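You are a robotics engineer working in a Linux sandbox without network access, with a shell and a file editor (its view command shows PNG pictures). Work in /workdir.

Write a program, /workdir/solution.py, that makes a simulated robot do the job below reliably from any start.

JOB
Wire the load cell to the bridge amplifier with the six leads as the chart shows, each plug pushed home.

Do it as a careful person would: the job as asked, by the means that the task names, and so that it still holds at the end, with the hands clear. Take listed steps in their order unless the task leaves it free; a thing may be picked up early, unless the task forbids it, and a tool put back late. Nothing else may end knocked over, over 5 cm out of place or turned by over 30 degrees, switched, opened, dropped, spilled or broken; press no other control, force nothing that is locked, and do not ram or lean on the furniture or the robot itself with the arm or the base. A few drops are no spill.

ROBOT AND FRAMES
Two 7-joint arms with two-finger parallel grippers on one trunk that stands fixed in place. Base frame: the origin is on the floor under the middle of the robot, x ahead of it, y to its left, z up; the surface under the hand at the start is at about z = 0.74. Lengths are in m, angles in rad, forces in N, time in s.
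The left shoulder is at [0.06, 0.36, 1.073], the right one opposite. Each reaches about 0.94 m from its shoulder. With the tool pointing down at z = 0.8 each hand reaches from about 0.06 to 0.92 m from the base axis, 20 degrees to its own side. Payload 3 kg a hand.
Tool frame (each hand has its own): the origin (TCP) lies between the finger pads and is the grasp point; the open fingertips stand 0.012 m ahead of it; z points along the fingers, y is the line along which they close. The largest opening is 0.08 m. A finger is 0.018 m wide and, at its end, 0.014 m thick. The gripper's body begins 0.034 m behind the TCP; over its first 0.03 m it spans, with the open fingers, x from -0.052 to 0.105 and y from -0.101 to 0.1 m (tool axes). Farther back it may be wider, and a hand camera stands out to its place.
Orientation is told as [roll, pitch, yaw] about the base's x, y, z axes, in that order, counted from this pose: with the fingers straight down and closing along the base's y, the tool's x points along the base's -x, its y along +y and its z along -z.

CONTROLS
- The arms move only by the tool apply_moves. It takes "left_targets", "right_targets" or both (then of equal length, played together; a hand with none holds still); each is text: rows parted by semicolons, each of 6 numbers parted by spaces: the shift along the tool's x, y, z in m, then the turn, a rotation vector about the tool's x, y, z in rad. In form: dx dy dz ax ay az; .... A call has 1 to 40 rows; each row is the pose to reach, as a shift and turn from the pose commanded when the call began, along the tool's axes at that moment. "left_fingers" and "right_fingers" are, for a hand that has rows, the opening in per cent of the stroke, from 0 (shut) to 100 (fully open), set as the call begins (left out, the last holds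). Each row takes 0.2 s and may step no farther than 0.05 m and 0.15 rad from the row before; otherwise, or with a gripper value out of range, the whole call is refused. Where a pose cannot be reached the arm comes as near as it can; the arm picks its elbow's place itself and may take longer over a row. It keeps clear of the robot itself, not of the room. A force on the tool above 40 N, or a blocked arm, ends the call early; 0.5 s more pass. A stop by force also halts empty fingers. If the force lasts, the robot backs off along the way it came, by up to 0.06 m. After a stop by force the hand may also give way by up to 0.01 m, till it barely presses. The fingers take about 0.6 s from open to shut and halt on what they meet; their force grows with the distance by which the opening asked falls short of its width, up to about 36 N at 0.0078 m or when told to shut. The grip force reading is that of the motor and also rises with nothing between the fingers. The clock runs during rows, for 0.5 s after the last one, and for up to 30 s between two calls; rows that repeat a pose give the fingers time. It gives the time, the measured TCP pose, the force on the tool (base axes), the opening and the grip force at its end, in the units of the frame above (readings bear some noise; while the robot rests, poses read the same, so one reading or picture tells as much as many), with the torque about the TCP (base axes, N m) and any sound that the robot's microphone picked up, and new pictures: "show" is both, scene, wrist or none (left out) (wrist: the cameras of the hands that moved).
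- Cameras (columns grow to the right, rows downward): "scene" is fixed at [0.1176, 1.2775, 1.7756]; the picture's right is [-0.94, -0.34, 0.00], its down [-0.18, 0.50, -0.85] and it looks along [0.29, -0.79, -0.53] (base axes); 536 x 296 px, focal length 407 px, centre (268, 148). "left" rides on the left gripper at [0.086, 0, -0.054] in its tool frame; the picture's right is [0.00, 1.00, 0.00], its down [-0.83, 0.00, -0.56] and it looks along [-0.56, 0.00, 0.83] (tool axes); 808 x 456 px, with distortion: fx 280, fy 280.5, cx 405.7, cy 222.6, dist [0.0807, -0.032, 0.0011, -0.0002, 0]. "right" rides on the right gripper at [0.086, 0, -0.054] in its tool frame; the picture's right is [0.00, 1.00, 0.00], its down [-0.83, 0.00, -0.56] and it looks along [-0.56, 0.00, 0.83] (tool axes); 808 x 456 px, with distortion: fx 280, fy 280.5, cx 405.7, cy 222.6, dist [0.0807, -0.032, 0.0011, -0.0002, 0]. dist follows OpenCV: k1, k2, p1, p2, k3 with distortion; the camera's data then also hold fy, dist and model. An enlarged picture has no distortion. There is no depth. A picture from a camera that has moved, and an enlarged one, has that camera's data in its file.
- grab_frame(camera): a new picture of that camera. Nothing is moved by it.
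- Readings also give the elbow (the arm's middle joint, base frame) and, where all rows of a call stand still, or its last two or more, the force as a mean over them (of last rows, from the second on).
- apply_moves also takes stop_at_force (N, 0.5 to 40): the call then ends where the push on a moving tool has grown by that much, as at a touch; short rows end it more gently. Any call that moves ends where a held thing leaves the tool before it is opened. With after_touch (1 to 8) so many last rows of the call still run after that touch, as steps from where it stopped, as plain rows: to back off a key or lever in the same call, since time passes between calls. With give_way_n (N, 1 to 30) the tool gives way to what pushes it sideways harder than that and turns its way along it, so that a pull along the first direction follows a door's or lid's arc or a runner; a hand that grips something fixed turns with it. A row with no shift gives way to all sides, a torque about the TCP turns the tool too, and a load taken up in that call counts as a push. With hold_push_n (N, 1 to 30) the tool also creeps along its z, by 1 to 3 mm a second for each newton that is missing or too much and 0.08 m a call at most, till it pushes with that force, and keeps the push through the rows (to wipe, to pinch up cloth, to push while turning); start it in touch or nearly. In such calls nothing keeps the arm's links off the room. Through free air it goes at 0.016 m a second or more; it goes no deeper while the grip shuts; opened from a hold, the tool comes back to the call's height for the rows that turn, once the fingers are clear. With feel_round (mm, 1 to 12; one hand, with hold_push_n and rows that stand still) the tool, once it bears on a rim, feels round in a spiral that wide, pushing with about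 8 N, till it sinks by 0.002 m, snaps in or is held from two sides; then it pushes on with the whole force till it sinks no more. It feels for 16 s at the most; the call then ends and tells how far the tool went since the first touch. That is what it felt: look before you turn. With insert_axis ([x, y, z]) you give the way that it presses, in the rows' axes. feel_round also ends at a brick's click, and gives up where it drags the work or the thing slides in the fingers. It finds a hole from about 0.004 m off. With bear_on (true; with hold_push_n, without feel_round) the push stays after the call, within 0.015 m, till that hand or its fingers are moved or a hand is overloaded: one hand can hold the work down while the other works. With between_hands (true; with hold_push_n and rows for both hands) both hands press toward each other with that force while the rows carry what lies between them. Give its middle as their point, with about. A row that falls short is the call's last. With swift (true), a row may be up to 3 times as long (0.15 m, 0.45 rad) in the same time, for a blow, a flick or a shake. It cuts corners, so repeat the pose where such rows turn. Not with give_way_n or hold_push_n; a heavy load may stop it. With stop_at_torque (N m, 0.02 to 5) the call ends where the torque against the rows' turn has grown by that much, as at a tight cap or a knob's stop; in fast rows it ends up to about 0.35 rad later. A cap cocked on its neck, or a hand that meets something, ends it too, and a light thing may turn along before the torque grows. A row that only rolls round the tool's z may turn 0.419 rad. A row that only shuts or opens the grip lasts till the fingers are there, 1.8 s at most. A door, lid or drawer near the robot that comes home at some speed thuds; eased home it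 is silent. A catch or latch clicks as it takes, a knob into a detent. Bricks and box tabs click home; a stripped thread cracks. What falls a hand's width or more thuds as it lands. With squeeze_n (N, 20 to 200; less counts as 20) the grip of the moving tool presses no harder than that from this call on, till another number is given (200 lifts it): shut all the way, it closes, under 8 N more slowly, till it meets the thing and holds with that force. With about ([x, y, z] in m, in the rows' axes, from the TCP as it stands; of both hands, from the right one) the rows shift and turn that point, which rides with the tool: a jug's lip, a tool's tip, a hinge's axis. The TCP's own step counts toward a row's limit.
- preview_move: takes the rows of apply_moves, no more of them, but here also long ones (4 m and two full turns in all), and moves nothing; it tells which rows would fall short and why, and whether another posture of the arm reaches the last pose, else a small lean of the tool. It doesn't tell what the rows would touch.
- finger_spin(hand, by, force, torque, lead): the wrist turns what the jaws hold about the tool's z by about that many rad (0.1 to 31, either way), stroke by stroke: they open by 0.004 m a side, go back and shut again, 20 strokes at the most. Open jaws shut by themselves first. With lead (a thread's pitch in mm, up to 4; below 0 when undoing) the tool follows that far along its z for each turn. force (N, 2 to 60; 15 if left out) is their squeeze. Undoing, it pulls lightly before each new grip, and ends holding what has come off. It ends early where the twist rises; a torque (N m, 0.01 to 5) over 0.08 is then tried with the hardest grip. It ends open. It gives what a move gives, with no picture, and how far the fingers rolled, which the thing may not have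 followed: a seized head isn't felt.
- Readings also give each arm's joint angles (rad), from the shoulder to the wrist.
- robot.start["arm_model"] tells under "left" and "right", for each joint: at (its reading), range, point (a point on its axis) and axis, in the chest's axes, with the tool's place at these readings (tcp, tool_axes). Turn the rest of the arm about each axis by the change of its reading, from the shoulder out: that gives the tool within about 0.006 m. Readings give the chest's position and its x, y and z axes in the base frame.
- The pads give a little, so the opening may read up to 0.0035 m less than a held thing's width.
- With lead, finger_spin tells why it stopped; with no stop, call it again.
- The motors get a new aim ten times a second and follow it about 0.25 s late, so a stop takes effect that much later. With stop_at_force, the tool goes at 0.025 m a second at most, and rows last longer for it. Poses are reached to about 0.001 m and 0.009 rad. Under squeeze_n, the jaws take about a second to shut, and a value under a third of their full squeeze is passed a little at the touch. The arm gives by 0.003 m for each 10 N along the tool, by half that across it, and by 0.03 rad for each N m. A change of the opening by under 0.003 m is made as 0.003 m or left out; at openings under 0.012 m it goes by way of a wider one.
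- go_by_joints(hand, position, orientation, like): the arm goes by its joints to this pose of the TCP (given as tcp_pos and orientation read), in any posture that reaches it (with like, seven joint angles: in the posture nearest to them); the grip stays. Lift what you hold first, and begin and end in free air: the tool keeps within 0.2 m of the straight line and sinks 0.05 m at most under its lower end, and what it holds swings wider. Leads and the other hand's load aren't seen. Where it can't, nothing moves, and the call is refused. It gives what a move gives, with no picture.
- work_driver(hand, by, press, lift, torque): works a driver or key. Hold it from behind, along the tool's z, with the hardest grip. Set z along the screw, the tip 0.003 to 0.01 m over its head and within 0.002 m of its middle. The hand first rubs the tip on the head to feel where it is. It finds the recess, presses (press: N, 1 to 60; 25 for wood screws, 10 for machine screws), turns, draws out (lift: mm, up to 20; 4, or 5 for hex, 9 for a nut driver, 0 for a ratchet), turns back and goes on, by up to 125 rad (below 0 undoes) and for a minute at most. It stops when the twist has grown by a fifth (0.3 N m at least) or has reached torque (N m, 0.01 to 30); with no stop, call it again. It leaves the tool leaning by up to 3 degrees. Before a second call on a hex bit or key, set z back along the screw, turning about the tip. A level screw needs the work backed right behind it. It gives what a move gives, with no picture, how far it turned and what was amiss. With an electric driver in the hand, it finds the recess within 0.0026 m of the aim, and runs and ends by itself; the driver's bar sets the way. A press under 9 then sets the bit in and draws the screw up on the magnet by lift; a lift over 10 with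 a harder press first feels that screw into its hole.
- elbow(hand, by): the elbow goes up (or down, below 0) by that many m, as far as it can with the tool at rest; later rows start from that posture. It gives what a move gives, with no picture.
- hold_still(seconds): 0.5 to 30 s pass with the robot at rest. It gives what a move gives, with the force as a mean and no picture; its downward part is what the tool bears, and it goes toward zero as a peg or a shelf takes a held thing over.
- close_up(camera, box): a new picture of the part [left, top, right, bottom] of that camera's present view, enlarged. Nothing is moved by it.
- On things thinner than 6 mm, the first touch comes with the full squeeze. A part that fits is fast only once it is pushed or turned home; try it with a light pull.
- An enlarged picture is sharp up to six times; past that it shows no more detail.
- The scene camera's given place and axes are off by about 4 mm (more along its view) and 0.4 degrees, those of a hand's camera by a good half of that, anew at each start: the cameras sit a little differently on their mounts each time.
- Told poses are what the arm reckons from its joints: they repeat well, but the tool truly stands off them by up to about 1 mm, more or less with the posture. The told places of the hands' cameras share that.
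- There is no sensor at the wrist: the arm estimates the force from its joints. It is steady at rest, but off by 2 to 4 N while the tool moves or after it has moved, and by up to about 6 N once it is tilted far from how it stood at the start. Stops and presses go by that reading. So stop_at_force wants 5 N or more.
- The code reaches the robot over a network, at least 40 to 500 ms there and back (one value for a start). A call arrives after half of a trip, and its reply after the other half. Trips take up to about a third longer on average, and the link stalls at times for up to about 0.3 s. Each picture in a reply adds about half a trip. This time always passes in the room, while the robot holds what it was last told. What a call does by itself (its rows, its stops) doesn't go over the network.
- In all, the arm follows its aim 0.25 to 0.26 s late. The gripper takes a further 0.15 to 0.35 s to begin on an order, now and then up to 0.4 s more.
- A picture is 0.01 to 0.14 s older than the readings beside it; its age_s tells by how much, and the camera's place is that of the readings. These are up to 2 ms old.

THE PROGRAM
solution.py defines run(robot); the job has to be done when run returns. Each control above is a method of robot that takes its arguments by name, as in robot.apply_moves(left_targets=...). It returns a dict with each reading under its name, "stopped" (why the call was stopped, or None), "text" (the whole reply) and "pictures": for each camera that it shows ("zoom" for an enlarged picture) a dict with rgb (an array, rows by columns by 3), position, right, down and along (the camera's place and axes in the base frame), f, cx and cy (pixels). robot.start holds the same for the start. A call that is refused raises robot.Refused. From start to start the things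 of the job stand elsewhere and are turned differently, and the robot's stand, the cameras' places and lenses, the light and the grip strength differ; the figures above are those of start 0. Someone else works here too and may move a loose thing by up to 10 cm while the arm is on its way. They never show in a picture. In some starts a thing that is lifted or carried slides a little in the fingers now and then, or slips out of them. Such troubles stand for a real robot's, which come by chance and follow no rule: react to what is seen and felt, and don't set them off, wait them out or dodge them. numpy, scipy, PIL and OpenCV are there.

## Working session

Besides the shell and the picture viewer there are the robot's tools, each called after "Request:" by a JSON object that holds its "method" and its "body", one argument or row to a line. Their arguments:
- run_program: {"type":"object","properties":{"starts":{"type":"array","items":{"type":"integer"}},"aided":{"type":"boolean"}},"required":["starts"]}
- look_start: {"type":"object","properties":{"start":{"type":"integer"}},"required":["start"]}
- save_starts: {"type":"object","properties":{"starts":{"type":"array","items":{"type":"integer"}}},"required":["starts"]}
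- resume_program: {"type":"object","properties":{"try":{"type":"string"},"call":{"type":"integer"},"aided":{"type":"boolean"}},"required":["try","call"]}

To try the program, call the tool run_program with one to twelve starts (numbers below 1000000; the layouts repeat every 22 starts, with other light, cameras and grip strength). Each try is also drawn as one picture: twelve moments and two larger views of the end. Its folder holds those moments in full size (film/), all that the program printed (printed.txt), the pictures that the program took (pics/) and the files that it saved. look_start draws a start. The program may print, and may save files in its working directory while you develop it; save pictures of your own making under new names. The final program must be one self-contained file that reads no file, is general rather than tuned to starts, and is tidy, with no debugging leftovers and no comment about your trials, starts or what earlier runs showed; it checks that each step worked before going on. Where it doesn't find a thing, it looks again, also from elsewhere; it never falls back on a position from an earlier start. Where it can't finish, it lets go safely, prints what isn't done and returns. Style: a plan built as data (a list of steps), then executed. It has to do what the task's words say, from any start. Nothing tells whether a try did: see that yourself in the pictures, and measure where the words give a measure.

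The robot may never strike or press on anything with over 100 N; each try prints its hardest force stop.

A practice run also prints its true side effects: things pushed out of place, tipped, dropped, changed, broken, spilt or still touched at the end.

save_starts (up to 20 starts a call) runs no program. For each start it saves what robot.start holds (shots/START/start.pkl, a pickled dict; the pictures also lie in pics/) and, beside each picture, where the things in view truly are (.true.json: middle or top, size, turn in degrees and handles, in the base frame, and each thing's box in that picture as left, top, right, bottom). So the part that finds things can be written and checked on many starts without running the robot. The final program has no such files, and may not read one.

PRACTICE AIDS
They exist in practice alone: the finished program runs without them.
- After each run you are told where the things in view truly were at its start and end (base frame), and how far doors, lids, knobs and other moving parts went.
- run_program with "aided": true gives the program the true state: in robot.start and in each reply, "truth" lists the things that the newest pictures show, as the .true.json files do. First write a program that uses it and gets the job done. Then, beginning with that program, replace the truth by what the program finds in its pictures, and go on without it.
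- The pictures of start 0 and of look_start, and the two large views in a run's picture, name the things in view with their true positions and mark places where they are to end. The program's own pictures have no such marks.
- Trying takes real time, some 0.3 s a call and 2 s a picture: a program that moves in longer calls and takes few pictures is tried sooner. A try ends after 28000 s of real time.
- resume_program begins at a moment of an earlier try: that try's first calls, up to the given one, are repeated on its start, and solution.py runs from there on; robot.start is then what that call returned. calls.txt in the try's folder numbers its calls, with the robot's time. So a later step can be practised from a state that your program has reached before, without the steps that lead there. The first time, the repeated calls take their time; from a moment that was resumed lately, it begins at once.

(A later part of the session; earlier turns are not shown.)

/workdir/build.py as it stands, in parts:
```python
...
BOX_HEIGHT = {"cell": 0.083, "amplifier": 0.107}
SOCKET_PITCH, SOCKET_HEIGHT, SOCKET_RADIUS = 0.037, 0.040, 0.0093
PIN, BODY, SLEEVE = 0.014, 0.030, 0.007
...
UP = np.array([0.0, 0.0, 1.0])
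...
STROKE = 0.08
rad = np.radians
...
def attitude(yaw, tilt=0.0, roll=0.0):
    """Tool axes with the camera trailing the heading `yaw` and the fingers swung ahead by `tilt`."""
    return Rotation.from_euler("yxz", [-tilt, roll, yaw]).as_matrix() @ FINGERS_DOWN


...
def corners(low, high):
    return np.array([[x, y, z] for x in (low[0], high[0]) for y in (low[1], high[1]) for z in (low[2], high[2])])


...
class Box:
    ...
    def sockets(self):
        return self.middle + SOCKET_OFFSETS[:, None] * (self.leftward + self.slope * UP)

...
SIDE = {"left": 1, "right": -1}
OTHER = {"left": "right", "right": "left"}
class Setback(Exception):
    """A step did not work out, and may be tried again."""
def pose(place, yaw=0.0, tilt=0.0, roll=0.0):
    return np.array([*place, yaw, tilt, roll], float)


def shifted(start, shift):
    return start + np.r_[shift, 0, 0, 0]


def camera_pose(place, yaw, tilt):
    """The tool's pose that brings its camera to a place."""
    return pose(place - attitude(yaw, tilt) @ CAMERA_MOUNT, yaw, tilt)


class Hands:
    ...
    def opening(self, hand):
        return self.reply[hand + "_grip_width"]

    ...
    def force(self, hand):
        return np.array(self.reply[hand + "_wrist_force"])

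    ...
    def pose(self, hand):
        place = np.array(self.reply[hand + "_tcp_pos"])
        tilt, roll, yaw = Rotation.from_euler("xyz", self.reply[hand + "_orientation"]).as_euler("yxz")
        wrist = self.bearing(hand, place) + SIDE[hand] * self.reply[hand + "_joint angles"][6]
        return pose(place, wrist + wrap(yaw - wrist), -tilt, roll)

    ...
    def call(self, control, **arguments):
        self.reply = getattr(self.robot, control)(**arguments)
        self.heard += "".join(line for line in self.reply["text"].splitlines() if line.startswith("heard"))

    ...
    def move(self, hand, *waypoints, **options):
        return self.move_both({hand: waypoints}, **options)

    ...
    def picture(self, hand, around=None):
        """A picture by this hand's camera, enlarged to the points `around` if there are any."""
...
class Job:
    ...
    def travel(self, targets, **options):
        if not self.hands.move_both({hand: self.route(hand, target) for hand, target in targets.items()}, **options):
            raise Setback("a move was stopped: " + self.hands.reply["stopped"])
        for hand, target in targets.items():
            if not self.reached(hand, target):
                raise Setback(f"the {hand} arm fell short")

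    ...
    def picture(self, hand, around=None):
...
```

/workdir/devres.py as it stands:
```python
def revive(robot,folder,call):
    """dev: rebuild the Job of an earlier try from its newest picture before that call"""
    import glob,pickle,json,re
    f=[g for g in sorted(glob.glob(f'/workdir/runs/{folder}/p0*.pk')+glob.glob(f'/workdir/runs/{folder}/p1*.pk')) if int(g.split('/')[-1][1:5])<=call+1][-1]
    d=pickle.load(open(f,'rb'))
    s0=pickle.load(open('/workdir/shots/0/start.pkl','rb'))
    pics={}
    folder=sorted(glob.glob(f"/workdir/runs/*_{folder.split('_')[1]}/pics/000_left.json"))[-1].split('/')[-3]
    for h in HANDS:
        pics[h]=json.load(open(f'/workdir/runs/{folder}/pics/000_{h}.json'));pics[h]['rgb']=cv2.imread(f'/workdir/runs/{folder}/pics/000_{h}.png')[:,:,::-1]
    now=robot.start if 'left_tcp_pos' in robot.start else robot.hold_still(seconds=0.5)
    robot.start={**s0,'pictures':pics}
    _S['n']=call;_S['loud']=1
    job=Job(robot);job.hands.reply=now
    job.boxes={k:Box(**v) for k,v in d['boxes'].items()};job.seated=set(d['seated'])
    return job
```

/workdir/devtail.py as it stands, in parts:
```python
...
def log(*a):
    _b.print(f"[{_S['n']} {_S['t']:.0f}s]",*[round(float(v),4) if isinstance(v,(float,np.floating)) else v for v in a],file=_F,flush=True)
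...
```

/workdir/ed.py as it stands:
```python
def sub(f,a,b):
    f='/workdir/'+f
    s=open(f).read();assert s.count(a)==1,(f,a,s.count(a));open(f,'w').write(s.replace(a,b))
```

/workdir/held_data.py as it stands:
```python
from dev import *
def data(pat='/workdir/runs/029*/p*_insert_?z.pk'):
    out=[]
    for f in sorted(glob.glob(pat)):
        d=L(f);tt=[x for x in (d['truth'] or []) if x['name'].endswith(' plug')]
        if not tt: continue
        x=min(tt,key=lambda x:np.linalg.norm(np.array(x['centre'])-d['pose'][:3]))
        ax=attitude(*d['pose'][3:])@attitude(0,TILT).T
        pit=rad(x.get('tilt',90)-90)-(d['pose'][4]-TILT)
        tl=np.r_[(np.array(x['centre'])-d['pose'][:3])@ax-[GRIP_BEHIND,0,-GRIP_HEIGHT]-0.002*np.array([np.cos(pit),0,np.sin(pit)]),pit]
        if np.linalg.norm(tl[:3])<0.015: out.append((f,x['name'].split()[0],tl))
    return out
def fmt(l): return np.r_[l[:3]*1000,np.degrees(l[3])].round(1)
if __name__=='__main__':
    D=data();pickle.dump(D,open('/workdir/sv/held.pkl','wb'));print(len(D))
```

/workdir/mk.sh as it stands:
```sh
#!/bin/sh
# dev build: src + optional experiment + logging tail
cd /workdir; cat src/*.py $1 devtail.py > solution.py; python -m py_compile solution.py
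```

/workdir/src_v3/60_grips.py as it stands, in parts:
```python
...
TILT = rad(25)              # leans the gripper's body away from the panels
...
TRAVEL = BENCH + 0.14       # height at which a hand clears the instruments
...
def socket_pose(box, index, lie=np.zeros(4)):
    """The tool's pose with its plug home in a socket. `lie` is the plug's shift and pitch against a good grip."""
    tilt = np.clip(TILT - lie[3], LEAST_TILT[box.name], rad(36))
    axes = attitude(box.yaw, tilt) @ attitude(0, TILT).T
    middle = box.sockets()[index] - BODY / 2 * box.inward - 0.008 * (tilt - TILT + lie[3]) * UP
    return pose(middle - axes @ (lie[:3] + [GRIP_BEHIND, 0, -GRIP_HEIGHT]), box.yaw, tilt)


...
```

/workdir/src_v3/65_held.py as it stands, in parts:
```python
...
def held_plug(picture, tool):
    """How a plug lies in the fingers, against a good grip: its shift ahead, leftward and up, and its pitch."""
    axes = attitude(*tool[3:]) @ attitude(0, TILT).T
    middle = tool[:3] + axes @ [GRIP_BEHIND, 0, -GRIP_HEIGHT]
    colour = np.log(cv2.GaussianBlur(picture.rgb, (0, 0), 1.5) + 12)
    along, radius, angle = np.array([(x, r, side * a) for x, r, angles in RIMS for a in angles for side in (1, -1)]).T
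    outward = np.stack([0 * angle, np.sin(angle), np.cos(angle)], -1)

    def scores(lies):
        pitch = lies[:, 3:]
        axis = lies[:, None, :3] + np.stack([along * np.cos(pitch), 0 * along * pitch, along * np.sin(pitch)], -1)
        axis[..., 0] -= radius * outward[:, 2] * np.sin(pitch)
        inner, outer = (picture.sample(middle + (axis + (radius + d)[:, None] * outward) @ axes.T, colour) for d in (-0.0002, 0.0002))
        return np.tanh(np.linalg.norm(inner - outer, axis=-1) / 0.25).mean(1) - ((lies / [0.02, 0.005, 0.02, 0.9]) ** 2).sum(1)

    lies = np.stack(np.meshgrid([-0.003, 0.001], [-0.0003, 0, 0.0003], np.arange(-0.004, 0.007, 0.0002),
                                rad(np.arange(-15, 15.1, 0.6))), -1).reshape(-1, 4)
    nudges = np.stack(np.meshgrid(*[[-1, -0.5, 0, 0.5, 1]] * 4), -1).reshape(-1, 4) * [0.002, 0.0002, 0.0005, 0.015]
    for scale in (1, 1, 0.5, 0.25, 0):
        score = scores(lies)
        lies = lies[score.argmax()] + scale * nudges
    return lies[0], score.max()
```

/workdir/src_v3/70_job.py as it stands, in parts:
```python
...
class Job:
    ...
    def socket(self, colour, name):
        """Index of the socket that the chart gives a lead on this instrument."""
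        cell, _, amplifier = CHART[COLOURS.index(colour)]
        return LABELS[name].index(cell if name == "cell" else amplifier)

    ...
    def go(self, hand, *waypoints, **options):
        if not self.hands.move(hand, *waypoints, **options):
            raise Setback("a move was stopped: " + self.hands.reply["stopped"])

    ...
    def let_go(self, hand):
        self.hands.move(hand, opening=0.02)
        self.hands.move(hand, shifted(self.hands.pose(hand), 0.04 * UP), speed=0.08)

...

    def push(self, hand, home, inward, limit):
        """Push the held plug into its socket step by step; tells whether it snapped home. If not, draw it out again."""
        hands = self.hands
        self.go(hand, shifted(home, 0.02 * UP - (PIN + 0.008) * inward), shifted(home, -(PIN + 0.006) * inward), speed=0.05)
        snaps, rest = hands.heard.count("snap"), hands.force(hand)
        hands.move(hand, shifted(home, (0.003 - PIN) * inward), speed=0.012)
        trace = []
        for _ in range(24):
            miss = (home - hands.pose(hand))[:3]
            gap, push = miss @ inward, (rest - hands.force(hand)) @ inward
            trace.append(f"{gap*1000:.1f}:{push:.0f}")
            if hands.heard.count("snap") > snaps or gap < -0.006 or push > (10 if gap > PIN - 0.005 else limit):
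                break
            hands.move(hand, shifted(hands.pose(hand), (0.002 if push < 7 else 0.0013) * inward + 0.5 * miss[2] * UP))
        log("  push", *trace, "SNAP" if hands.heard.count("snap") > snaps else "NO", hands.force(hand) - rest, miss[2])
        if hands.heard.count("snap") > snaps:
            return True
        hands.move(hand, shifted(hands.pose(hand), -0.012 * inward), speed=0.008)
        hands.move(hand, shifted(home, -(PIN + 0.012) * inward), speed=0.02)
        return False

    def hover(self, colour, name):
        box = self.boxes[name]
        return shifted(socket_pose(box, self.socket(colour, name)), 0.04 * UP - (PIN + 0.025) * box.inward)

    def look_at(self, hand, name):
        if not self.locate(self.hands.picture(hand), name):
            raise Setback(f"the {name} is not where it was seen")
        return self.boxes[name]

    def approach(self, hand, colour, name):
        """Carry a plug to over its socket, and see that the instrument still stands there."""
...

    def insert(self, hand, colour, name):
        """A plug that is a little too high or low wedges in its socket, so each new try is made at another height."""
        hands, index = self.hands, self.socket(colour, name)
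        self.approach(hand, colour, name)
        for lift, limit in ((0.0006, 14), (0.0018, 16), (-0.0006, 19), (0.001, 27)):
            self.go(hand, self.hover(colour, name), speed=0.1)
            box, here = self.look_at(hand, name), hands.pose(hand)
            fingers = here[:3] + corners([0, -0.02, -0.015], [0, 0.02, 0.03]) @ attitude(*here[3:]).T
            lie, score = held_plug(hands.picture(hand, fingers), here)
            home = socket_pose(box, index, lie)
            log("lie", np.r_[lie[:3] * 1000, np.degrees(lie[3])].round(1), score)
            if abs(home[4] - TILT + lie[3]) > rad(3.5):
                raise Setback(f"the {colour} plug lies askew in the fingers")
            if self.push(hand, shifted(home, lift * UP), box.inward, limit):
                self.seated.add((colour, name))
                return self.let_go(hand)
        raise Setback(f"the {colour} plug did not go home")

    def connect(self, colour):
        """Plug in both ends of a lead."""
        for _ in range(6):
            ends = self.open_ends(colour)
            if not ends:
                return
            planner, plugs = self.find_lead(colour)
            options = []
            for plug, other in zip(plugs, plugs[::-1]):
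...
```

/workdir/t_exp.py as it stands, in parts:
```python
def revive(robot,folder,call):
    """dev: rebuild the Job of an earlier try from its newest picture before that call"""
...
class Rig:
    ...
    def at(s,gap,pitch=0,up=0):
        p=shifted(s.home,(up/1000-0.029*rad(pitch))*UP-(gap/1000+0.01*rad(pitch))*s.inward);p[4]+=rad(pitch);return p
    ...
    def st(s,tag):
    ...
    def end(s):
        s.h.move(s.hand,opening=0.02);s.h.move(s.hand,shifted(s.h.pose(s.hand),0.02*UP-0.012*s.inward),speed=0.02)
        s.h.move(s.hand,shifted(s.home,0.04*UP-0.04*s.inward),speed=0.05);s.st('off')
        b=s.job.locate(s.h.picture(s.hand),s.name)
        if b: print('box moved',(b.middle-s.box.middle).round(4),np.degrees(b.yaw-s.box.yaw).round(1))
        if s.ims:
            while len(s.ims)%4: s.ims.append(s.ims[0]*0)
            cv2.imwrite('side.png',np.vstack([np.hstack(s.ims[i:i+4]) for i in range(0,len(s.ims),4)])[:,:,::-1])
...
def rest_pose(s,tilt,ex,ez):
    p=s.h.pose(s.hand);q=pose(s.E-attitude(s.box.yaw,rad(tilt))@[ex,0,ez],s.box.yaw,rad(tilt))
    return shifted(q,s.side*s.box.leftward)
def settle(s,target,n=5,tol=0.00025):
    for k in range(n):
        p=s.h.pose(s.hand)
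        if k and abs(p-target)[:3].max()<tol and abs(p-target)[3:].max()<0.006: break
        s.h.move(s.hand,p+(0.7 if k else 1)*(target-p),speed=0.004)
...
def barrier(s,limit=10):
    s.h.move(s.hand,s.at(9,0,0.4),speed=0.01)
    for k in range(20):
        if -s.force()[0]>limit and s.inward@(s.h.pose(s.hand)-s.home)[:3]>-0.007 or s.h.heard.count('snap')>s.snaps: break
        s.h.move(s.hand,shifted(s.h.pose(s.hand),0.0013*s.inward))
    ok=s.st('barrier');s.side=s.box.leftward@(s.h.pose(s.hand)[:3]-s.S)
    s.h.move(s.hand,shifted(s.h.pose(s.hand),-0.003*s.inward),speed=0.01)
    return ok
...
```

View /workdir/view/a.png

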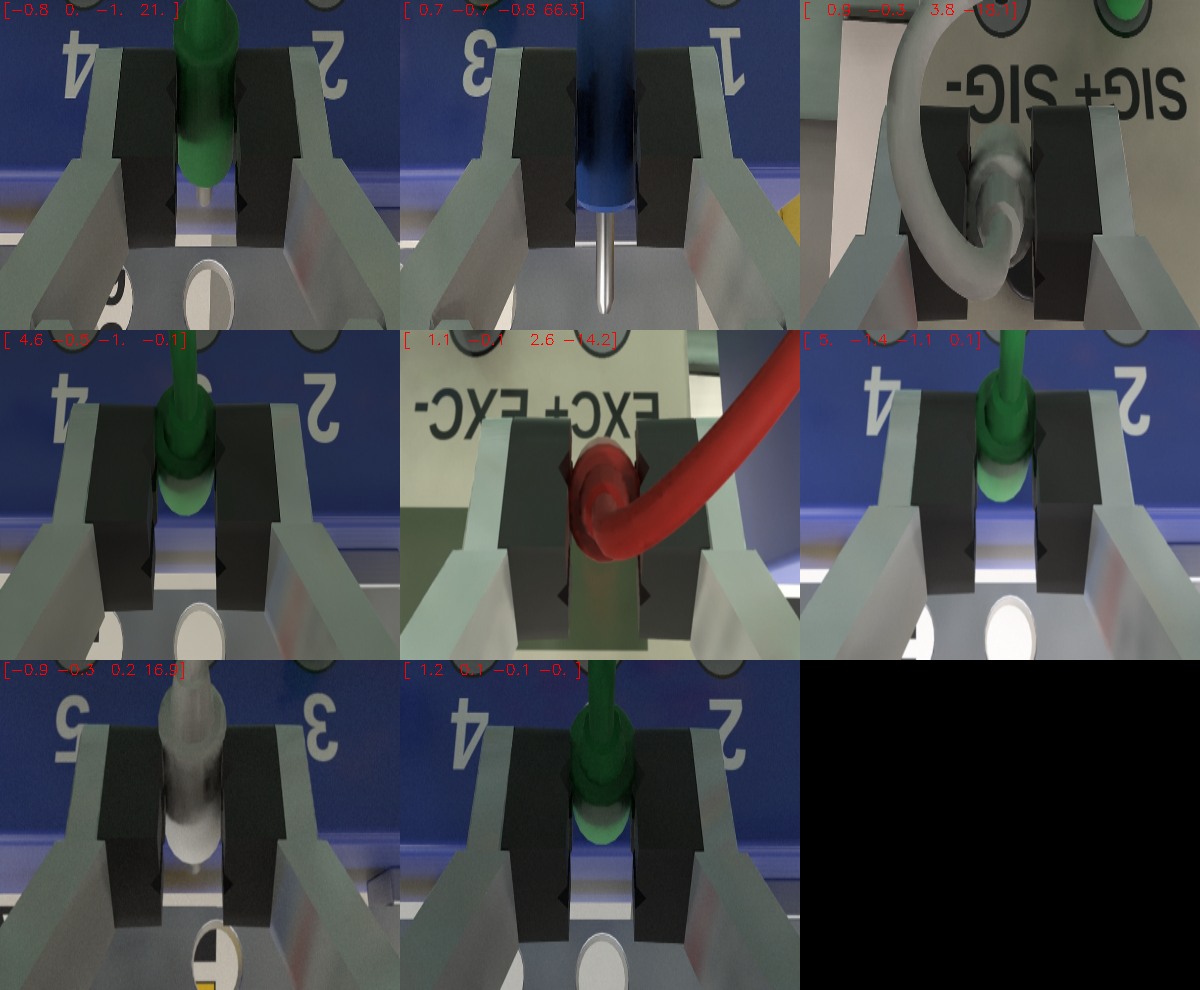

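```bash
cd /workdir && cp -r src src_v3
cat devres.py t_brace.py > t_exp.py; cat >> t_exp.py <<'E'
def run(robot):
    job=revive(robot,'029_start6',27);h=job.hands
    s=Rig(job,'right','green','amplifier',5)
    barrier(s);here=h.pose('right');h.move('right',opening=0.016);s.st('open')
    h.move('right',rest_pose(s,24,-0.043,-0.0425),speed=0.006)
    h.move('right',rest_pose(s,24,-0.043,-0.046),speed=0.0025);s.st('touch')
    job.travel({'left':camera_pose(s.S+[-0.04,0.30,0.13],rad(-85),rad(30))})
    cv2.imwrite('knob.png',h.picture('left',s.S+corners([-0.05,0,-0.01],[0.02,0,0.09])).rgb[:,:,::-1])
    job.travel({'left':camera_pose(s.S+[-0.115,0.27,0.045],rad(-75),rad(42))})
    cv2.imwrite('knob2.png',h.picture('left',s.S+corners([-0.05,0,-0.01],[0.02,0,0.09])).rgb[:,:,::-1])
    settle(s,here)
    for gap in (6.5,8.5,10.5,12):
        h.move('right',opening=0);settle(s,s.at(gap),2);s.st('out');h.move('right',opening=0.016);h.call('hold_still',seconds=2);s.st('open')
    s.end()
E
./mk.sh t_exp.py
```

```text
(no output)
```

Request:
{"method": "resume_program", "body": {
  "try": "029_start6",
  "call": 27
}}

```text
start 6: the program ran to its end; ended at 107 s after 63 calls; force stops 0; side effects: none; picture: runs/040_start6/film.png
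truly, at the start (base frame, m): red lead middle [0.71, 0.203, 0.742]; red plug middle [0.701, 0.315, 0.746], turned 145.0 degrees; red plug middle [0.742, 0.338, 0.746], turned -153.0 degrees; blue lead middle [0.689, -0.255, 0.742]; blue plug middle [0.651, -0.118, 0.746], turned 25.0 degrees; blue plug middle [0.697, -0.114, 0.746], turned -177.0 degrees; green lead middle [0.736, -0.047, 0.742]; green plug middle [0.667, 0.077, 0.746], turned -164.0 degrees; green plug middle [0.71, 0.093, 0.746], turned 169.0 degrees; white lead middle [0.754, -0.485, 0.742]; white plug middle [0.737, -0.344, 0.746], turned 174.0 degrees; white plug middle [0.783, -0.346, 0.746], turned 172.0 degrees; yellow lead middle [0.555, 0.28, 0.742]; yellow plug middle [0.593, 0.417, 0.746], turned 143.0 degrees; yellow plug middle [0.635, 0.397, 0.746], turned -19.0 degrees; black lead middle [0.54, -0.056, 0.742]
truly, at the end (base frame, m): red lead middle [0.71, 0.203, 0.742]; red plug middle [0.701, 0.315, 0.746], turned 145.0 degrees; red plug middle [0.742, 0.338, 0.746], turned -153.0 degrees; blue lead middle [0.689, -0.256, 0.742]; blue plug middle [0.651, -0.12, 0.746], turned 17.0 degrees; blue plug middle [0.697, -0.113, 0.746], turned -177.0 degrees; green lead middle [0.645, -0.119, 0.744]; green plug middle [0.76, -0.243, 0.748], turned 81.0 degrees; green plug middle [0.586, -0.249, 0.746], turned 4.0 degrees; white lead middle [0.754, -0.485, 0.742]; white plug middle [0.737, -0.344, 0.746], turned 174.0 degrees; white plug middle [0.783, -0.346, 0.746], turned 172.0 degrees; yellow lead middle [0.555, 0.28, 0.742]; yellow plug middle [0.593, 0.417, 0.746], turned 143.0 degrees; yellow plug middle [0.635, 0.397, 0.746], turned -19.0 degrees; black lead middle [0.54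, -0.056, 0.742]
[32] lie [ 0.5  0.1 -0.2 -0.6] 0.7 yaw 0.9
[43] barrier [-3.9  0.6  0.2] p0.0 E -50.3 -39.0 [-10.   2.   0.] 0.29 
[46] open [-3.9  0.5  0.2] p0.1 E -50.4 -39.0 [1. 1. 0.] 0.17 
[49] touch [ 4.   0.1 -2.2] p-1.8 E -42.0 -45.2 [-0.  2.  2.] -0.24 
[ WARN:0@55.575] global loadsave.cpp:1063 imwrite_ Unsupported depth image for selected encoder is fallbacked to CV_8U.
[61] out [-6.   0.4 -0.1] p-0.1 E -52.2 -38.4 [ 4.  3. -1.] -0.12 
[64] open [-6.   0.4 -0.1] p-0.1 E -52.2 -38.4 [ 0.  1. -1.] -0.13 
[68] out [-9.   0.1 -0.2] p0.1 E -55.2 -37.0 [ 2.  2. -1.] -0.21 
[71] open [-9.8 -0.9  0.3] p0.1 E -55.7 -36.2 [ 0.  2. -1.] -0.23 
[75] out [-10.1   0.1   0.4] p-0.3 E -55.5 -36.3 [ 1. -0. -0.] -0.35 
[78] open [-10.6   0.9  -0.7] p-0.3 E -56.4 -37.1 [0. 1. 0.] -0.06 
[82] out [-12.1  -0.    0.5] p0.2 E -57.8 -35.1 [0. 2. 0.] 0.08 
[85] open [-11.9  -0.7   0.5] p0.2 E -57.6 -35.2 [2. 1. 0.] 0.11 
[89] off [-40.4  -0.   39.4] p-0.2 E -66.2 11.9 [1. 1. 0.] -0.17 
[90] box moved [0.0002 0.0001 0.    ] -0.0
```

```bash
cd /workdir && python - <<'E'
import cv2,numpy as np,glob
d=sorted(glob.glob('runs/*_start6'))[-1]
a=cv2.imread(d+'/side.png');k=np.hstack([cv2.imread(d+'/knob.png')[:450],cv2.imread(d+'/knob2.png')[:450]]);k=cv2.resize(k,(a.shape[1],k.shape[0]*a.shape[1]//k.shape[1]))
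cv2.imwrite('view/a.png',np.vstack([a,k]))
E
```

```text
(no output)
```

View /workdir/view/a.png

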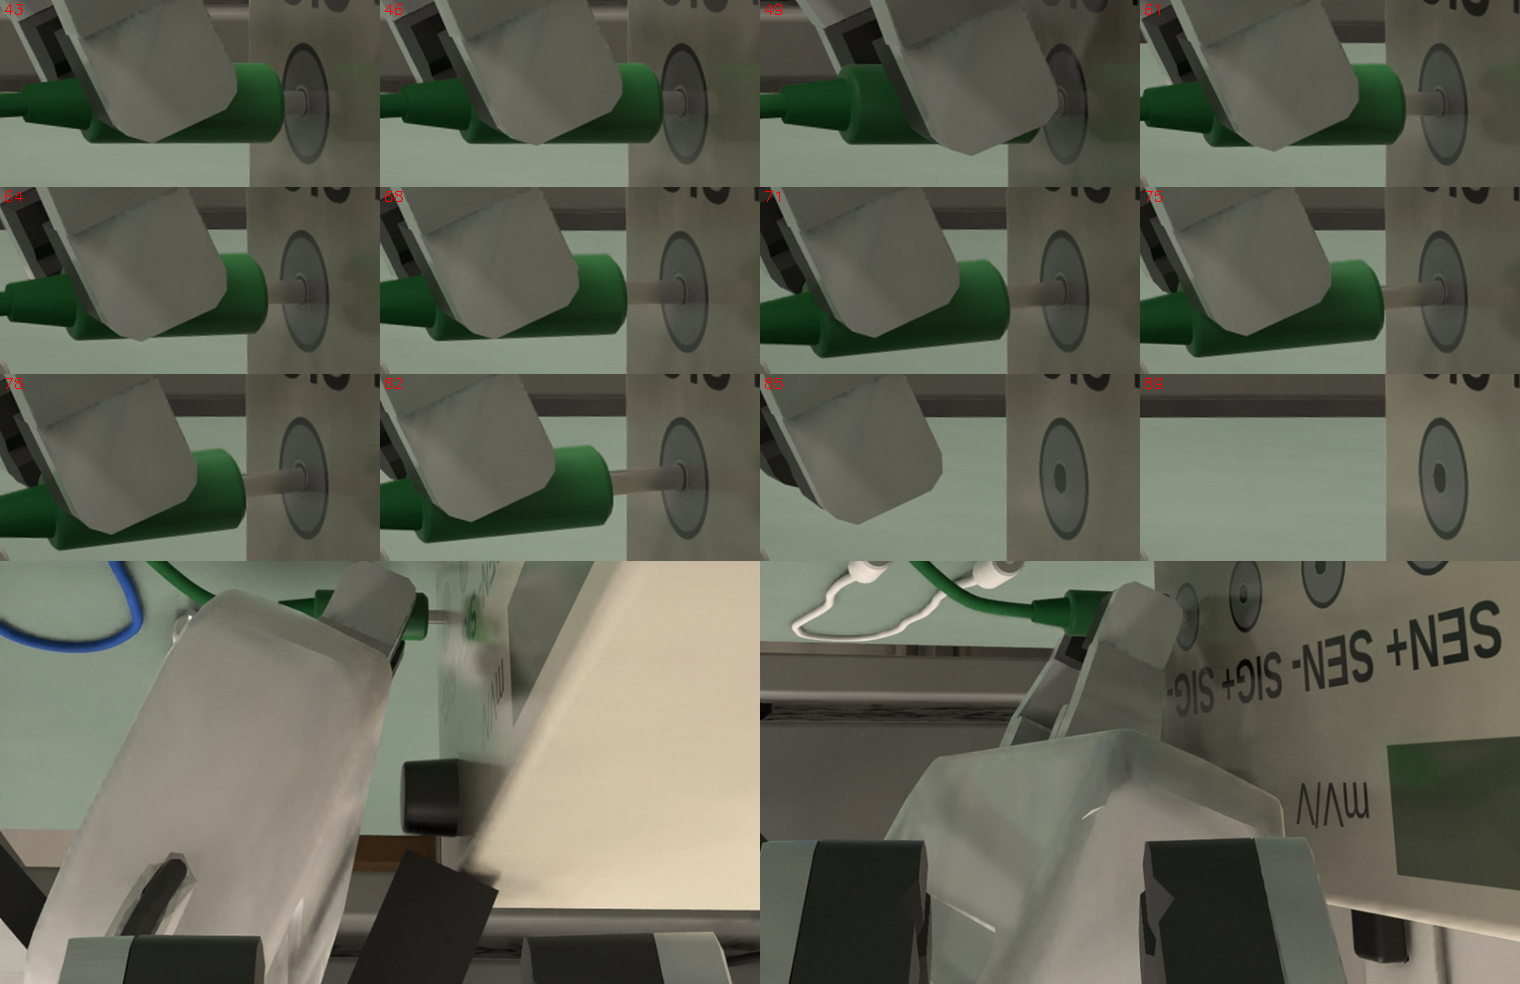

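```bash
cd /workdir && python - <<'E'
from ed import sub
s=open('src/70_job.py').read()
a=s.index('    def push(self, hand, home');b=s.index('    def hover(self')
s=s[:a]+s[b:]
a=s.index('    def insert(self');b=s.index('    def connect(self')
s=s[:a]+'''    def lie(self, hand):
        """See how the plug lies in the fingers, with the other hand's camera beside it."""
        hands, here = self.hands, self.hands.pose(hand)
        watcher, side = OTHER[hand], -SIDE[hand]
        place = [here[0] - 0.14, np.clip(here[1] + 0.33 * side, -0.47, 0.56), TRAVEL + 0.02]
        self.travel({watcher: camera_pose(place, -side * rad(65), rad(38))}, opening=STROKE)
        hands.picture(watcher, here[:3] + corners([-0.03, 0, -0.035], [0.05, 0, 0.02]))
        fingers = here[:3] + corners([0, -0.02, -0.015], [0, 0.02, 0.03]) @ attitude(*here[3:]).T
        lie, score = held_plug(hands.picture(hand, fingers), here)
        log("lie", np.r_[lie[:3] * 1000, np.degrees(lie[3])].round(1), score)
        return lie

    def insert(self, hand, colour, name):
        index = self.socket(colour, name)
        self.approach(hand, colour, name)
        for lift in (0.0, 0.0015, -0.0015):
            self.go(hand, self.hover(colour, name), speed=0.06)
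            lie, box = self.lie(hand), self.look_at(hand, name)
            home = socket_pose(box, index, lie)
            if abs(home[4] - TILT + lie[3]) > rad(3.5):
                raise Setback(f"the {colour} plug lies askew in the fingers")
            plugging = Plugging(self.hands, hand, box, index)
            if plugging.enter(shifted(home, lift * UP)) and plugging.drive_home():
                self.seated.add((colour, name))
                return self.let_go(hand)
            plugging.withdraw()
        raise Setback(f"the {colour} plug did not go home")

'''+s[b:]
open('src/70_job.py','w').write(s)
open('src/68_plugging.py','w').write('''# ---------------------------------------------------------------- pushing a plug home

FIT = 0.004                                     # the stiff last stretch of a plug's way
FREE_PUSH = {"cell": 24, "amplifier": 10.5}     # the push under which an instrument is sure to stay put
BRACE = np.array([-0.047, 0.0, -0.0452])        # the place on the gripper's body that holds the amplifier down
BRACE_TILT = rad(22.5)


class Plugging:
    """One plug's way into its socket.

    A stiff plug needs a harder push than the light amplifier stands. So the gripper's body bears down on the
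    amplifier's top edge, and the hand turns about that edge till the plug snaps home.
    """

    def __init__(self, hands, hand, box, index):
        self.hands, self.hand, self.box, self.index = hands, hand, box, index
        self.socket = box.sockets()[index]
        self.edge = self.socket + (BOX_HEIGHT[box.name] - SOCKET_HEIGHT) * UP
        self.snaps, self.unloaded = hands.heard.count("snap"), hands.force(hand)

    @property
    def pose(self):
        return self.hands.pose(self.hand)

    @property
    def snapped(self):
        return self.hands.heard.count("snap") > self.snaps

    def push(self, direction):
        return (self.unloaded - self.hands.force(self.hand)) @ direction

    def move(self, *waypoints, **options):
        if not self.hands.move(self.hand, *waypoints, **options):
            raise Setback("a move was stopped: " + self.hands.reply["stopped"])

    def settle(self, target, rounds):
        """Close in on a pose, against the friction in the joints."""
        for share in [1] + [0.7] * (rounds - 1):
            miss = target - self.pose
            if abs(miss[:3]).max() > 0.00025 or abs(miss[3:]).max() > 0.006:
                self.move(self.pose + share * miss, speed=0.005)

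    def turned(self, pivot, angle):
        """The present pose with the plug's nose raised by a small angle about a point."""
        return self.pose + np.r_[angle * np.cross(self.pose[:3] - pivot, self.box.leftward), 0, angle, 0]

    def feed(self, end, limit):
        """Advance step by step till the plug snaps or resists; gives the way that was left, and eases off."""
        inward = self.box.inward
        trace = []
        for _ in range(28):
            miss, push = (end - self.pose)[:3], self.push(inward)
            gap = miss @ inward
            trace.append(f"{gap*1000:.1f}:{push:.0f}")
            if self.snapped or gap < -FIT or push > (10.5 if gap > 0.0065 else limit):
                break
            self.move(shifted(self.pose, (0.002 if push < 6 else 0.0013) * inward + 0.5 * miss[2] * UP))
        log("  push", *trace, "SNAP" if self.snapped else "NO", self.hands.force(self.hand) - self.unloaded, miss[2])
        self.move(shifted(self.pose, -0.0003 * push * inward), speed=0.015)
        return gap

    def enter(self, home):
        """Bring the pin into the hole; tells whether it went in as far as the fit."""
        inward = self.box.inward
        self.move(shifted(home, 0.02 * UP - (PIN + 0.008) * inward), shifted(home, -(PIN + 0.007) * inward), speed=0.05)
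        self.settle(shifted(home, -(PIN + 0.004) * inward), 2)
        self.unloaded = self.hands.force(self.hand)
        self.move(shifted(home, (0.003 - PIN) * inward), speed=0.012)
        return self.feed(home, FREE_PUSH[self.box.name]) < 0.0065 or self.snapped

    def resting(self, clearance):
        return pose(self.edge - attitude(self.box.yaw, BRACE_TILT) @ (BRACE + clearance * UP), self.box.yaw, BRACE_TILT)

    def brace(self):
        """Feel for the edge, take the plug anew just over it, and dip its nose so that it comes level when home."""
        self.move(self.resting(0.003), speed=0.006)
        self.move(self.resting(-0.0035), speed=0.0025)
        felt = (self.edge - self.pose[:3]) @ attitude(*self.pose[3:])[:, 2] - BRACE[2]
        log("  felt", felt, self.push(-UP))
        self.settle(self.resting(felt + 0.0011), 5)
        self.move(opening=0)
        log("  set", (self.edge - self.pose[:3]) @ attitude(*self.pose[3:]) - BRACE - felt * UP, np.degrees(self.pose[4]), self.hands.opening(self.hand))
        self.settle(self.turned(self.socket + 0.005 * self.box.inward, -rad(3.3)), 2)

    def lever(self):
        inward, wanted = self.box.inward, 16 * self.box.inward - 18 * UP
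        for _ in range(9):
            if self.push(-UP) < 15:
                self.move(shifted(self.pose, 0.0006 * (self.push(-UP) > 4) * inward - 0.0016 * UP), speed=0.004)
        start = self.pose
        trace = []
        for _ in range(14):
            e = (self.edge - self.pose[:3]) @ attitude(*self.pose[3:]) * 1000
            trace.append(f"{np.degrees(self.pose[4]):.1f}d/{e[0]:.1f}:{self.push(inward):.0f},{self.push(-UP):.0f}")
            if self.snapped or self.pose[4] > start[4] + rad(6):
                break
            lacking = sum(np.clip((wanted @ way - self.push(way)) / 6000, -0.001, 0.001) * way for way in (inward, UP))
            self.move(shifted(self.turned(self.edge, rad(0.7)), lacking))
        log("  lever", *trace, "SNAP" if self.snapped else "NO")
        self.move(shifted(self.pose, -0.0003 * (self.push(inward) * inward + self.push(UP) * UP)), speed=0.015)

    def drive_home(self):
        """Push a plug on that stands at the fit. Let go, it sits straight in its hole, so each try takes it anew."""
        for _ in range(3):
            if self.snapped:
                break
            self.move(opening=0.017)
            if self.box.name == "amplifier":
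                self.brace()
                self.lever()
            else:
                home = socket_pose(self.box, self.index)
                self.settle(shifted(home, -FIT * self.box.inward - 0.001 * UP), 3)
                self.move(opening=0)
                self.feed(shifted(self.pose, FIT * self.box.inward), 30)
        return self.snapped

    def withdraw(self):
        self.move(shifted(self.pose, -(PIN + 0.014) * self.box.inward), speed=0.008)


''')
sub('src/65_held.py','[-0.003, 0.001], [-0.0003, 0, 0.0003], np.arange(-0.004, 0.007, 0.0002)','[-0.002, 0.001, 0.004], [-0.0003, 0, 0.0003], np.arange(-0.004, 0.007, 0.0002)')
sub('src/60_grips.py','LEAST_TILT[box.name], rad(36))','LEAST_TILT[box.name], rad(43))')
E
for s in 1 2 5 6 9 10 13 16 20 21; do echo "== $s"; grep -E "PRINT|  !" runs/029_start$s/log.txt | grep -v "did not go home" | head -5 | cut -c1-170; done
```

```text
== 1
[467 620s]    ! stopped in row 3 (right hand): the force on the tool passed its limit at 40 N (the readings are from after the stop); the commanded pose is now the measur
[467 620s] PRINT a move was stopped: stopped in row 3 (right hand): the force on the tool passed its limit at 40 N (the readings are from after the stop); the commanded p
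[468 621s]    ! None ['heard: pop']
[469 622s]    ! stopped in row 4 (right hand): the force on the tool changed by as much as was asked; the commanded pose now lies on the row's line, as far along as the t
[482 641s] PRINT the instruments were not found
== 2
[107 134s] PRINT the green plug lies askew in the fingers
[121 166s] PRINT the right arm fell short
[135 198s] PRINT the right arm fell short
[149 234s] PRINT the right arm fell short
[568 778s]    ! stopped in row 2 (left hand): the held thing left the tool; the commanded pose is now the measured one []
== 5
[259 447s] PRINT the fingers did not close on the blue lead alone
[274 478s]    ! stopped in row 5 (right hand): the force on the tool changed by as much as was asked; the commanded pose now lies on the row's line, as far along as the t
[313 550s] PRINT the blue lead is not where it was seen
[328 575s] PRINT the blue lead is not where it was seen
[394 691s] PRINT the blue lead is not where it was seen
== 6
[216 253s]    ! stopped in row 5 (right hand): the force on the tool changed by as much as was asked; the commanded pose now lies on the row's line, as far along as the t
[276 331s]    ! stopped in row 2 (right hand): the held thing left the tool; the commanded pose is now the measured one []
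[281 341s] PRINT a move was stopped: stopped in row 2 (right hand): the held thing left the tool; the commanded pose is now the measured one
[360 450s]    ! stopped in row 6 (right hand): the force on the tool changed by as much as was asked; the commanded pose now lies on the row's line, as far along as the t
[391 505s]    ! stopped in row 6 (right hand): the force on the tool changed by as much as was asked; the commanded pose now lies on the row's line, as far along as the t
== 9
[302 372s]    ! stopped in row 6 (right hand): the force on the tool changed by as much as was asked; the commanded pose now lies on the row's line, as far along as the t
[327 415s] PRINT the white plug lies askew in the fingers
[423 520s]    ! stopped in row 5 (right hand): the held thing left the tool; the commanded pose is now the measured one []
[423 520s] PRINT a move was stopped: stopped in row 5 (right hand): the held thing left the tool; the commanded pose is now the measured one
[443 566s] PRINT the instruments were not found
== 10
[291 415s] PRINT the fingers did not close on the black lead alone
[570 813s]    ! stopped in row 3 (right hand): the force on the tool passed its limit at 52 N (the readings are from after the stop); the commanded pose is now the measur
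[570 813s] PRINT a move was stopped: stopped in row 3 (right hand): the force on the tool passed its limit at 52 N (the readings are from after the stop); the commanded p
[572 815s]    ! stopped in row 2 (right hand): the force on the tool changed by as much as was asked; the commanded pose now lies on the row's line, as far along as the t
[585 834s] PRINT the instruments were not found
== 13
[31 50s]    ! stopped in row 2 (left hand): the force on the tool changed by as much as was asked; the commanded pose now lies on the row's line, as far along as the tool
[34 60s]    ! stopped in row 6 (left hand): the force on the tool changed by as much as was asked; the commanded pose now lies on the row's line, as far along as the tool
[58 106s]    ! stopped in row 3 (left hand): the force on the tool changed by as much as was asked; the commanded pose now lies on the row's line, as far along as the too
[61 117s]    ! stopped in row 8 (left hand): the force on the tool changed by as much as was asked; the commanded pose now lies on the row's line, as far along as the too
[102 171s]    ! stopped in row 5 (left hand): the held thing left the tool; the commanded pose is now the measured one []
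== 16
[396 680s] PRINT the right arm fell short
[475 812s] PRINT the right arm fell short
[500 872s] PRINT the right arm fell short
[968 1601s]    ! stopped in row 1 (left hand): the force on the tool passed its limit at 40 N (the readings are from after the stop); the commanded pose is now the measur
[978 1619s]    ! stopped in row 5 (left hand): the force on the tool changed by as much as was asked; the commanded pose now lies on the row's line, as far along as the t
== 20
[115 203s]    ! stopped in row 5 (right hand): the force on the tool changed by as much as was asked; the commanded pose now lies on the row's line, as far along as the t
[412 654s]    ! stopped in row 6 (right hand): the force on the tool changed by as much as was asked; the commanded pose now lies on the row's line, as far along as the t
[689 1094s]    ! stopped in row 5 (right hand): the force on the tool changed by as much as was asked; the commanded pose now lies on the row's line, as far along as the 
[736 1169s]    ! stopped in row 2 (right hand): the held thing left the tool; the commanded pose is now the measured one []
[741 1179s] PRINT a move was stopped: stopped in row 2 (right hand): the held thing left the tool; the commanded pose is now the measured one
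== 21
[116 168s]    ! stopped in row 2 (right hand): the held thing left the tool; the commanded pose is now the measured one []
[121 177s] PRINT a move was stopped: stopped in row 2 (right hand): the held thing left the tool; the commanded pose is now the measured one
[150 232s]    ! stopped in row 4 (right hand): the force on the tool changed by as much as was asked; the commanded pose now lies on the row's line, as far along as the t
[152 235s] PRINT the fingers did not close on the green lead alone
[211 355s] PRINT the right arm fell short
```

```bash
cd /workdir && cat src/40_leads.py; cat sheet.py
```

```text
# ---------------------------------------------------------------- leads on the bench

# Brightness, red over green and blue over green of each lead, as logarithms of its ratio to the mat.
TINTS = {"red": (-0.45, 1.1, 0.0), "blue": (-0.5, -0.3, 0.58), "green": (-0.45, -0.6, -0.43),
         "white": (0.45, 0.13, 0.06), "yellow": (-0.2, 0.3, -1.05), "black": (-1.0, 0.11, 0.05)}


@dataclass
class Plug:
    """A plug lying on the bench: the middle of its body and the heading of its pin."""
    colour: str
    centre: np.ndarray
    yaw: float
    score: float

    def at(self, ahead):
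        return self.centre + ahead * heading(self.yaw)


def distinct(plugs):
    """The plugs from the plainest on, without those that were found twice."""
    kept = []
    for plug in sorted(plugs, key=lambda plug: -plug.score):
        if all(min(np.linalg.norm(plug.centre - other.at(d)) for d in (-0.02, -0.01, 0, 0.01)) > 0.009 for other in kept):
            kept.append(plug)
    return kept


def colour_shares(rgb, mat):
    """For each lead, how much of its colour (0 to 1) the pixels have."""
    ratio = np.log(rgb + 4) - np.log(mat + 4)
    weight = np.array([0.5, 1.0, 1.0], np.float32)
    tint = np.stack([ratio.mean(-1), ratio[..., 0] - ratio[..., 1], ratio[..., 2] - ratio[..., 1]], -1) * weight
    known = np.array(list(TINTS.values()), np.float32) * weight
    length = np.linalg.norm(known, axis=1)
    along = tint @ (known.T / length)
    across = np.sqrt(((tint ** 2).sum(-1, keepdims=True) - along ** 2).clip(0))
    share = np.where((along == along.max(-1, keepdims=True)) & (across < 0.7 * along + 0.05), along / length, 0)
    shares = dict(zip(TINTS, np.moveaxis(share, -1, 0)))
    shares["black"] = (shares["black"] - 0.25) / 0.65
    return {colour: np.ascontiguousarray(share.clip(0, 1), np.float32) for colour, share in shares.items()}


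def wider_than(mask, cells):
    disc = cv2.getStructuringElement(cv2.MORPH_ELLIPSE, (cells, cells))
    return cv2.morphologyEx(mask.astype(np.uint8), cv2.MORPH_OPEN, disc) > 0


class Plan:
    """A picture redrawn as a plan of a part of the bench, split into the colours of the leads."""

    def __init__(self, picture, centre, reach, step):
        self.eye, self.step = picture.position, step
        self.origin = np.asarray(centre[:2]) - reach
        counts = np.round(np.broadcast_to(2 * np.asarray(reach) / step, 2)).astype(int)
        x, y = (self.origin[i] + step * np.arange(counts[i]) for i in (0, 1))
        self.grid = np.stack(np.broadcast_arrays(x[:, None], y[None, :], BENCH + PLUG_RADIUS), -1)
        self.rgb = picture.sample(self.grid)
        self.seen = picture.sample(self.grid, (1 - picture.hidden).astype(np.float32)) > 0.99
        self.slant = np.linalg.norm(self.grid[..., :2] - self.eye[:2], axis=-1) / (self.eye[2] - BENCH)
        self.seen &= self.slant < 1.6
        mat, bulky = self.background()
        self.seen &= ~bulky
        self.shares = {colour: share * self.seen for colour, share in colour_shares(self.rgb, mat).items()}

    def background(self):
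        """The colour that the bare mat has all over the plan, and where things bulkier than a lead cover it."""
        stride = max(1, round(0.003 / self.step))
        size = self.rgb.shape[1::-1]
        coarse = cv2.resize(self.rgb, None, fx=1 / stride, fy=1 / stride, interpolation=cv2.INTER_AREA)
        seen = cv2.resize(self.seen.astype(np.float32), coarse.shape[1::-1], interpolation=cv2.INTER_AREA) > 0.99
        ratio = np.log(coarse + 4) - np.log(np.median(coarse[seen], axis=0) + 4 if seen.any() else 1)
        bare = seen & (np.ptp(ratio, axis=-1) < 0.09) & (abs(ratio.mean(-1)) < 0.7)
        nearest = ndimage.distance_transform_edt(~bare, return_distances=False, return_indices=True)
        smooth = cv2.medianBlur(coarse[tuple(nearest)].astype(np.uint8), 15).astype(np.float32)
        bulky = ndimage.binary_propagation(wider_than(~bare, 13), mask=wider_than(~bare, 7))
        return cv2.resize(smooth, size), cv2.resize(bulky.astype(np.uint8), size) > 0

    def sample(self, layer, points):
        cells = (np.asarray(points)[..., :2] - self.origin) / self.step
        return ndimage.map_coordinates(layer, np.moveaxis(cells, -1, 0), order=1, output=np.float32)

    def outline_score(self, colour, poses):
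        """How well the outline of a plug's body fits the colour at each pose (x, y, yaw)."""
        poses = np.atleast_2d(poses)
        ahead = np.stack([np.cos(poses[:, 2]), np.sin(poses[:, 2])], -1)[:, None]
        aside = ahead[..., ::-1] * [-1, 1]
        lean = (poses[:, None, :2] - self.eye[:2]) / (self.eye[2] - BENCH - PLUG_RADIUS)
        lean_ahead, lean_aside = ((lean * axis).sum(-1, keepdims=True) for axis in (ahead, aside))
        stretch = np.hypot(1, lean_aside)
        flank = PLUG_RADIUS * (stretch * aside + lean_ahead * lean_aside / stretch * ahead)
        run = np.linspace(-0.4, 0.4, 9)[:, None] * BODY * ahead
        arc = np.linspace(-0.8, 0.8, 4)[:, None]
        cap = BODY / 2 * ahead + PLUG_RADIUS * (np.sin(arc) * aside + np.cos(arc) * np.sign(lean_ahead) * lean)
        edge = np.concatenate([run + flank, run - flank, cap, -cap[:, [0, 3, 0, 3]]], 1) + poses[:, None, :2]
        out = np.concatenate([np.repeat(way, n, 1) for way, n in ((aside, 9), (-aside, 9), (ahead, 4), (-ahead, 4))], 1)
        gaps = np.array([0.6, 1.3])[:, None, None, None] * (0.001 + self.step)
        contrast = self.sample(self.shares[colour], edge - gaps * out) - self.sample(self.shares[colour], edge + gaps * out)
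        contrast = contrast.mean(0)
        sides = np.stack([contrast[:, :9].mean(1), contrast[:, 9:18].mean(1)])
        return 0.35 * sides.min(0) + 0.35 * sides.mean(0) + 0.3 * contrast[:, 18:].mean(1)

    def best_outline(self, colour, poses):
        nudges = np.stack(np.meshgrid(*[[-1, 0, 1]] * 3), -1).reshape(-1, 3) * [0.001, 0.001, 0.06]
        for scale in (1, 1, 0.5, 0.5, 0.25, 0.25, 0.12):
            scores = self.outline_score(colour, poses)
            x, y, yaw = poses[scores.argmax()]
            poses = np.array([x, y, yaw]) + scale * nudges
        return Plug(colour, np.array([x, y, BENCH + PLUG_RADIUS]) + 0.0005 * heading(yaw), wrap(yaw), scores.max())

    def tail(self, colour, centre, yaw):
        """How plainly a sleeve and a cord leave the body towards `yaw`."""
        run = np.linspace(0.004, 0.034, 16)[:, None, None]
        bend = np.linspace(-12, 12, 25)[:, None] * run ** 2
        points = centre + (BODY / 2 + run) * heading(yaw) + bend * heading(yaw + np.pi / 2)
        return self.sample(self.shares[colour], points).mean(0).max()

    def plugs(self, colour):
        """The plugs of this colour that the plan shows, the plainest first."""
        size = round(0.010 / self.step) | 1
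        around = np.stack(np.meshgrid(np.linspace(-0.009, 0.009, 7), [-0.002, 0, 0.002],
                                      np.arange(0, 2 * np.pi, rad(10))), -1).reshape(-1, 3)
        ahead, aside, yaw = around.T
        around = np.stack([ahead * np.cos(yaw) - aside * np.sin(yaw), ahead * np.sin(yaw) + aside * np.cos(yaw), yaw], -1)
        found = []
        for row, column in peaks(cv2.blur(self.shares[colour], (size, size)), 0.4, 2 * size + 1)[:40]:
            plug = self.best_outline(colour, around + self.grid[row, column] * [1, 1, 0])
            before, behind = (self.tail(colour, plug.centre, plug.yaw + turn) for turn in (0, np.pi))
            if before > behind:
                plug = self.best_outline(colour, np.array([[*plug.at(d)[:2], plug.yaw + np.pi] for d in np.linspace(-0.005, 0.005, 11)]))
            if plug.score > 0.25 and max(before, behind) > 0.15:
                found.append(plug)
        return distinct(found)


class Survey:
    """What several plans of the whole bench show together."""

    def __init__(self, plans):
        self.plans, self.grid, self.step, self.sample = plans, plans[0].grid, plans[0].step, plans[0].sample
        best = np.argmin([np.where(plan.seen, plan.slant, np.inf) for plan in plans], 0)
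        self.seen = np.any([plan.seen for plan in plans], 0)
        self.shares = {colour: np.choose(best, [plan.shares[colour] for plan in plans]) for colour in COLOURS}

    def plugs(self, colour):
        return distinct([plug for plan in self.plans for plug in plan.plugs(colour)])

    def clutter(self, but=None):
        return np.max([share for colour, share in self.shares.items() if colour != but], 0)

    def cord(self, colour):
        """Points along a lead's cord, and the cord's heading at each."""
        share = cv2.GaussianBlur(self.shares[colour], (0, 0), 0.002 / self.step)
        dx, dy = np.gradient(share)
        (dxx, dxy), dyy = np.gradient(dx), np.gradient(dy, axis=1)
        cells = np.argwhere((share > 0.15) & (share > 0.93 * cv2.dilate(share, np.ones((3, 3), np.uint8))))
        _, picked = np.unique(cells // round(0.007 / self.step), axis=0, return_index=True)
        cells = tuple(cells[picked].T)
        return self.grid[cells], 0.5 * np.arctan2(2 * dxy[cells], dxx[cells] - dyy[cells])


def along_cord(start, points):
    """The way from `start` to each point by short hops between points."""
    chain = np.r_[[start], points]
    hops = np.linalg.norm(chain[:, None] - chain[None], axis=-1)
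    return shortest_path(np.where(hops < 0.022, hops, 0), indices=0)[1:]


from dev import *
# usage: sheet.py run [first last] : plan views of the surveys of a try
run=sys.argv[1];lo,hi=(int(sys.argv[2]),int(sys.argv[3])) if len(sys.argv)>2 else (0,9999)
res=float(sys.argv[4]) if len(sys.argv)>4 else 0.0024
fs=[f for f in sorted(glob.glob(f'runs/{run}/p*plans_*.pk')) if lo<=int(f.split('/')[-1][1:5])<=hi]
X,Y=np.meshgrid(np.arange(0.90,0.32,-res),np.arange(0.52,-0.52,-res),indexing='ij');G=np.stack([X,Y,X*0+0.745],-1)
ims=[]
for a,b in zip(fs,fs[1:]):
    if not (a.endswith('l.pk') and b.endswith('r.pk')): continue
    m=np.where((Y>0)[...,None],Q(a).sample(G),Q(b).sample(G)).astype('u1').copy()
    cv2.putText(m,b.split('/')[-1][1:5],(5,20),0,0.6,(255,0,255),2);ims.append(m)
show(ims[:20],min(len(ims),int(1750/ims[0].shape[1])))
```

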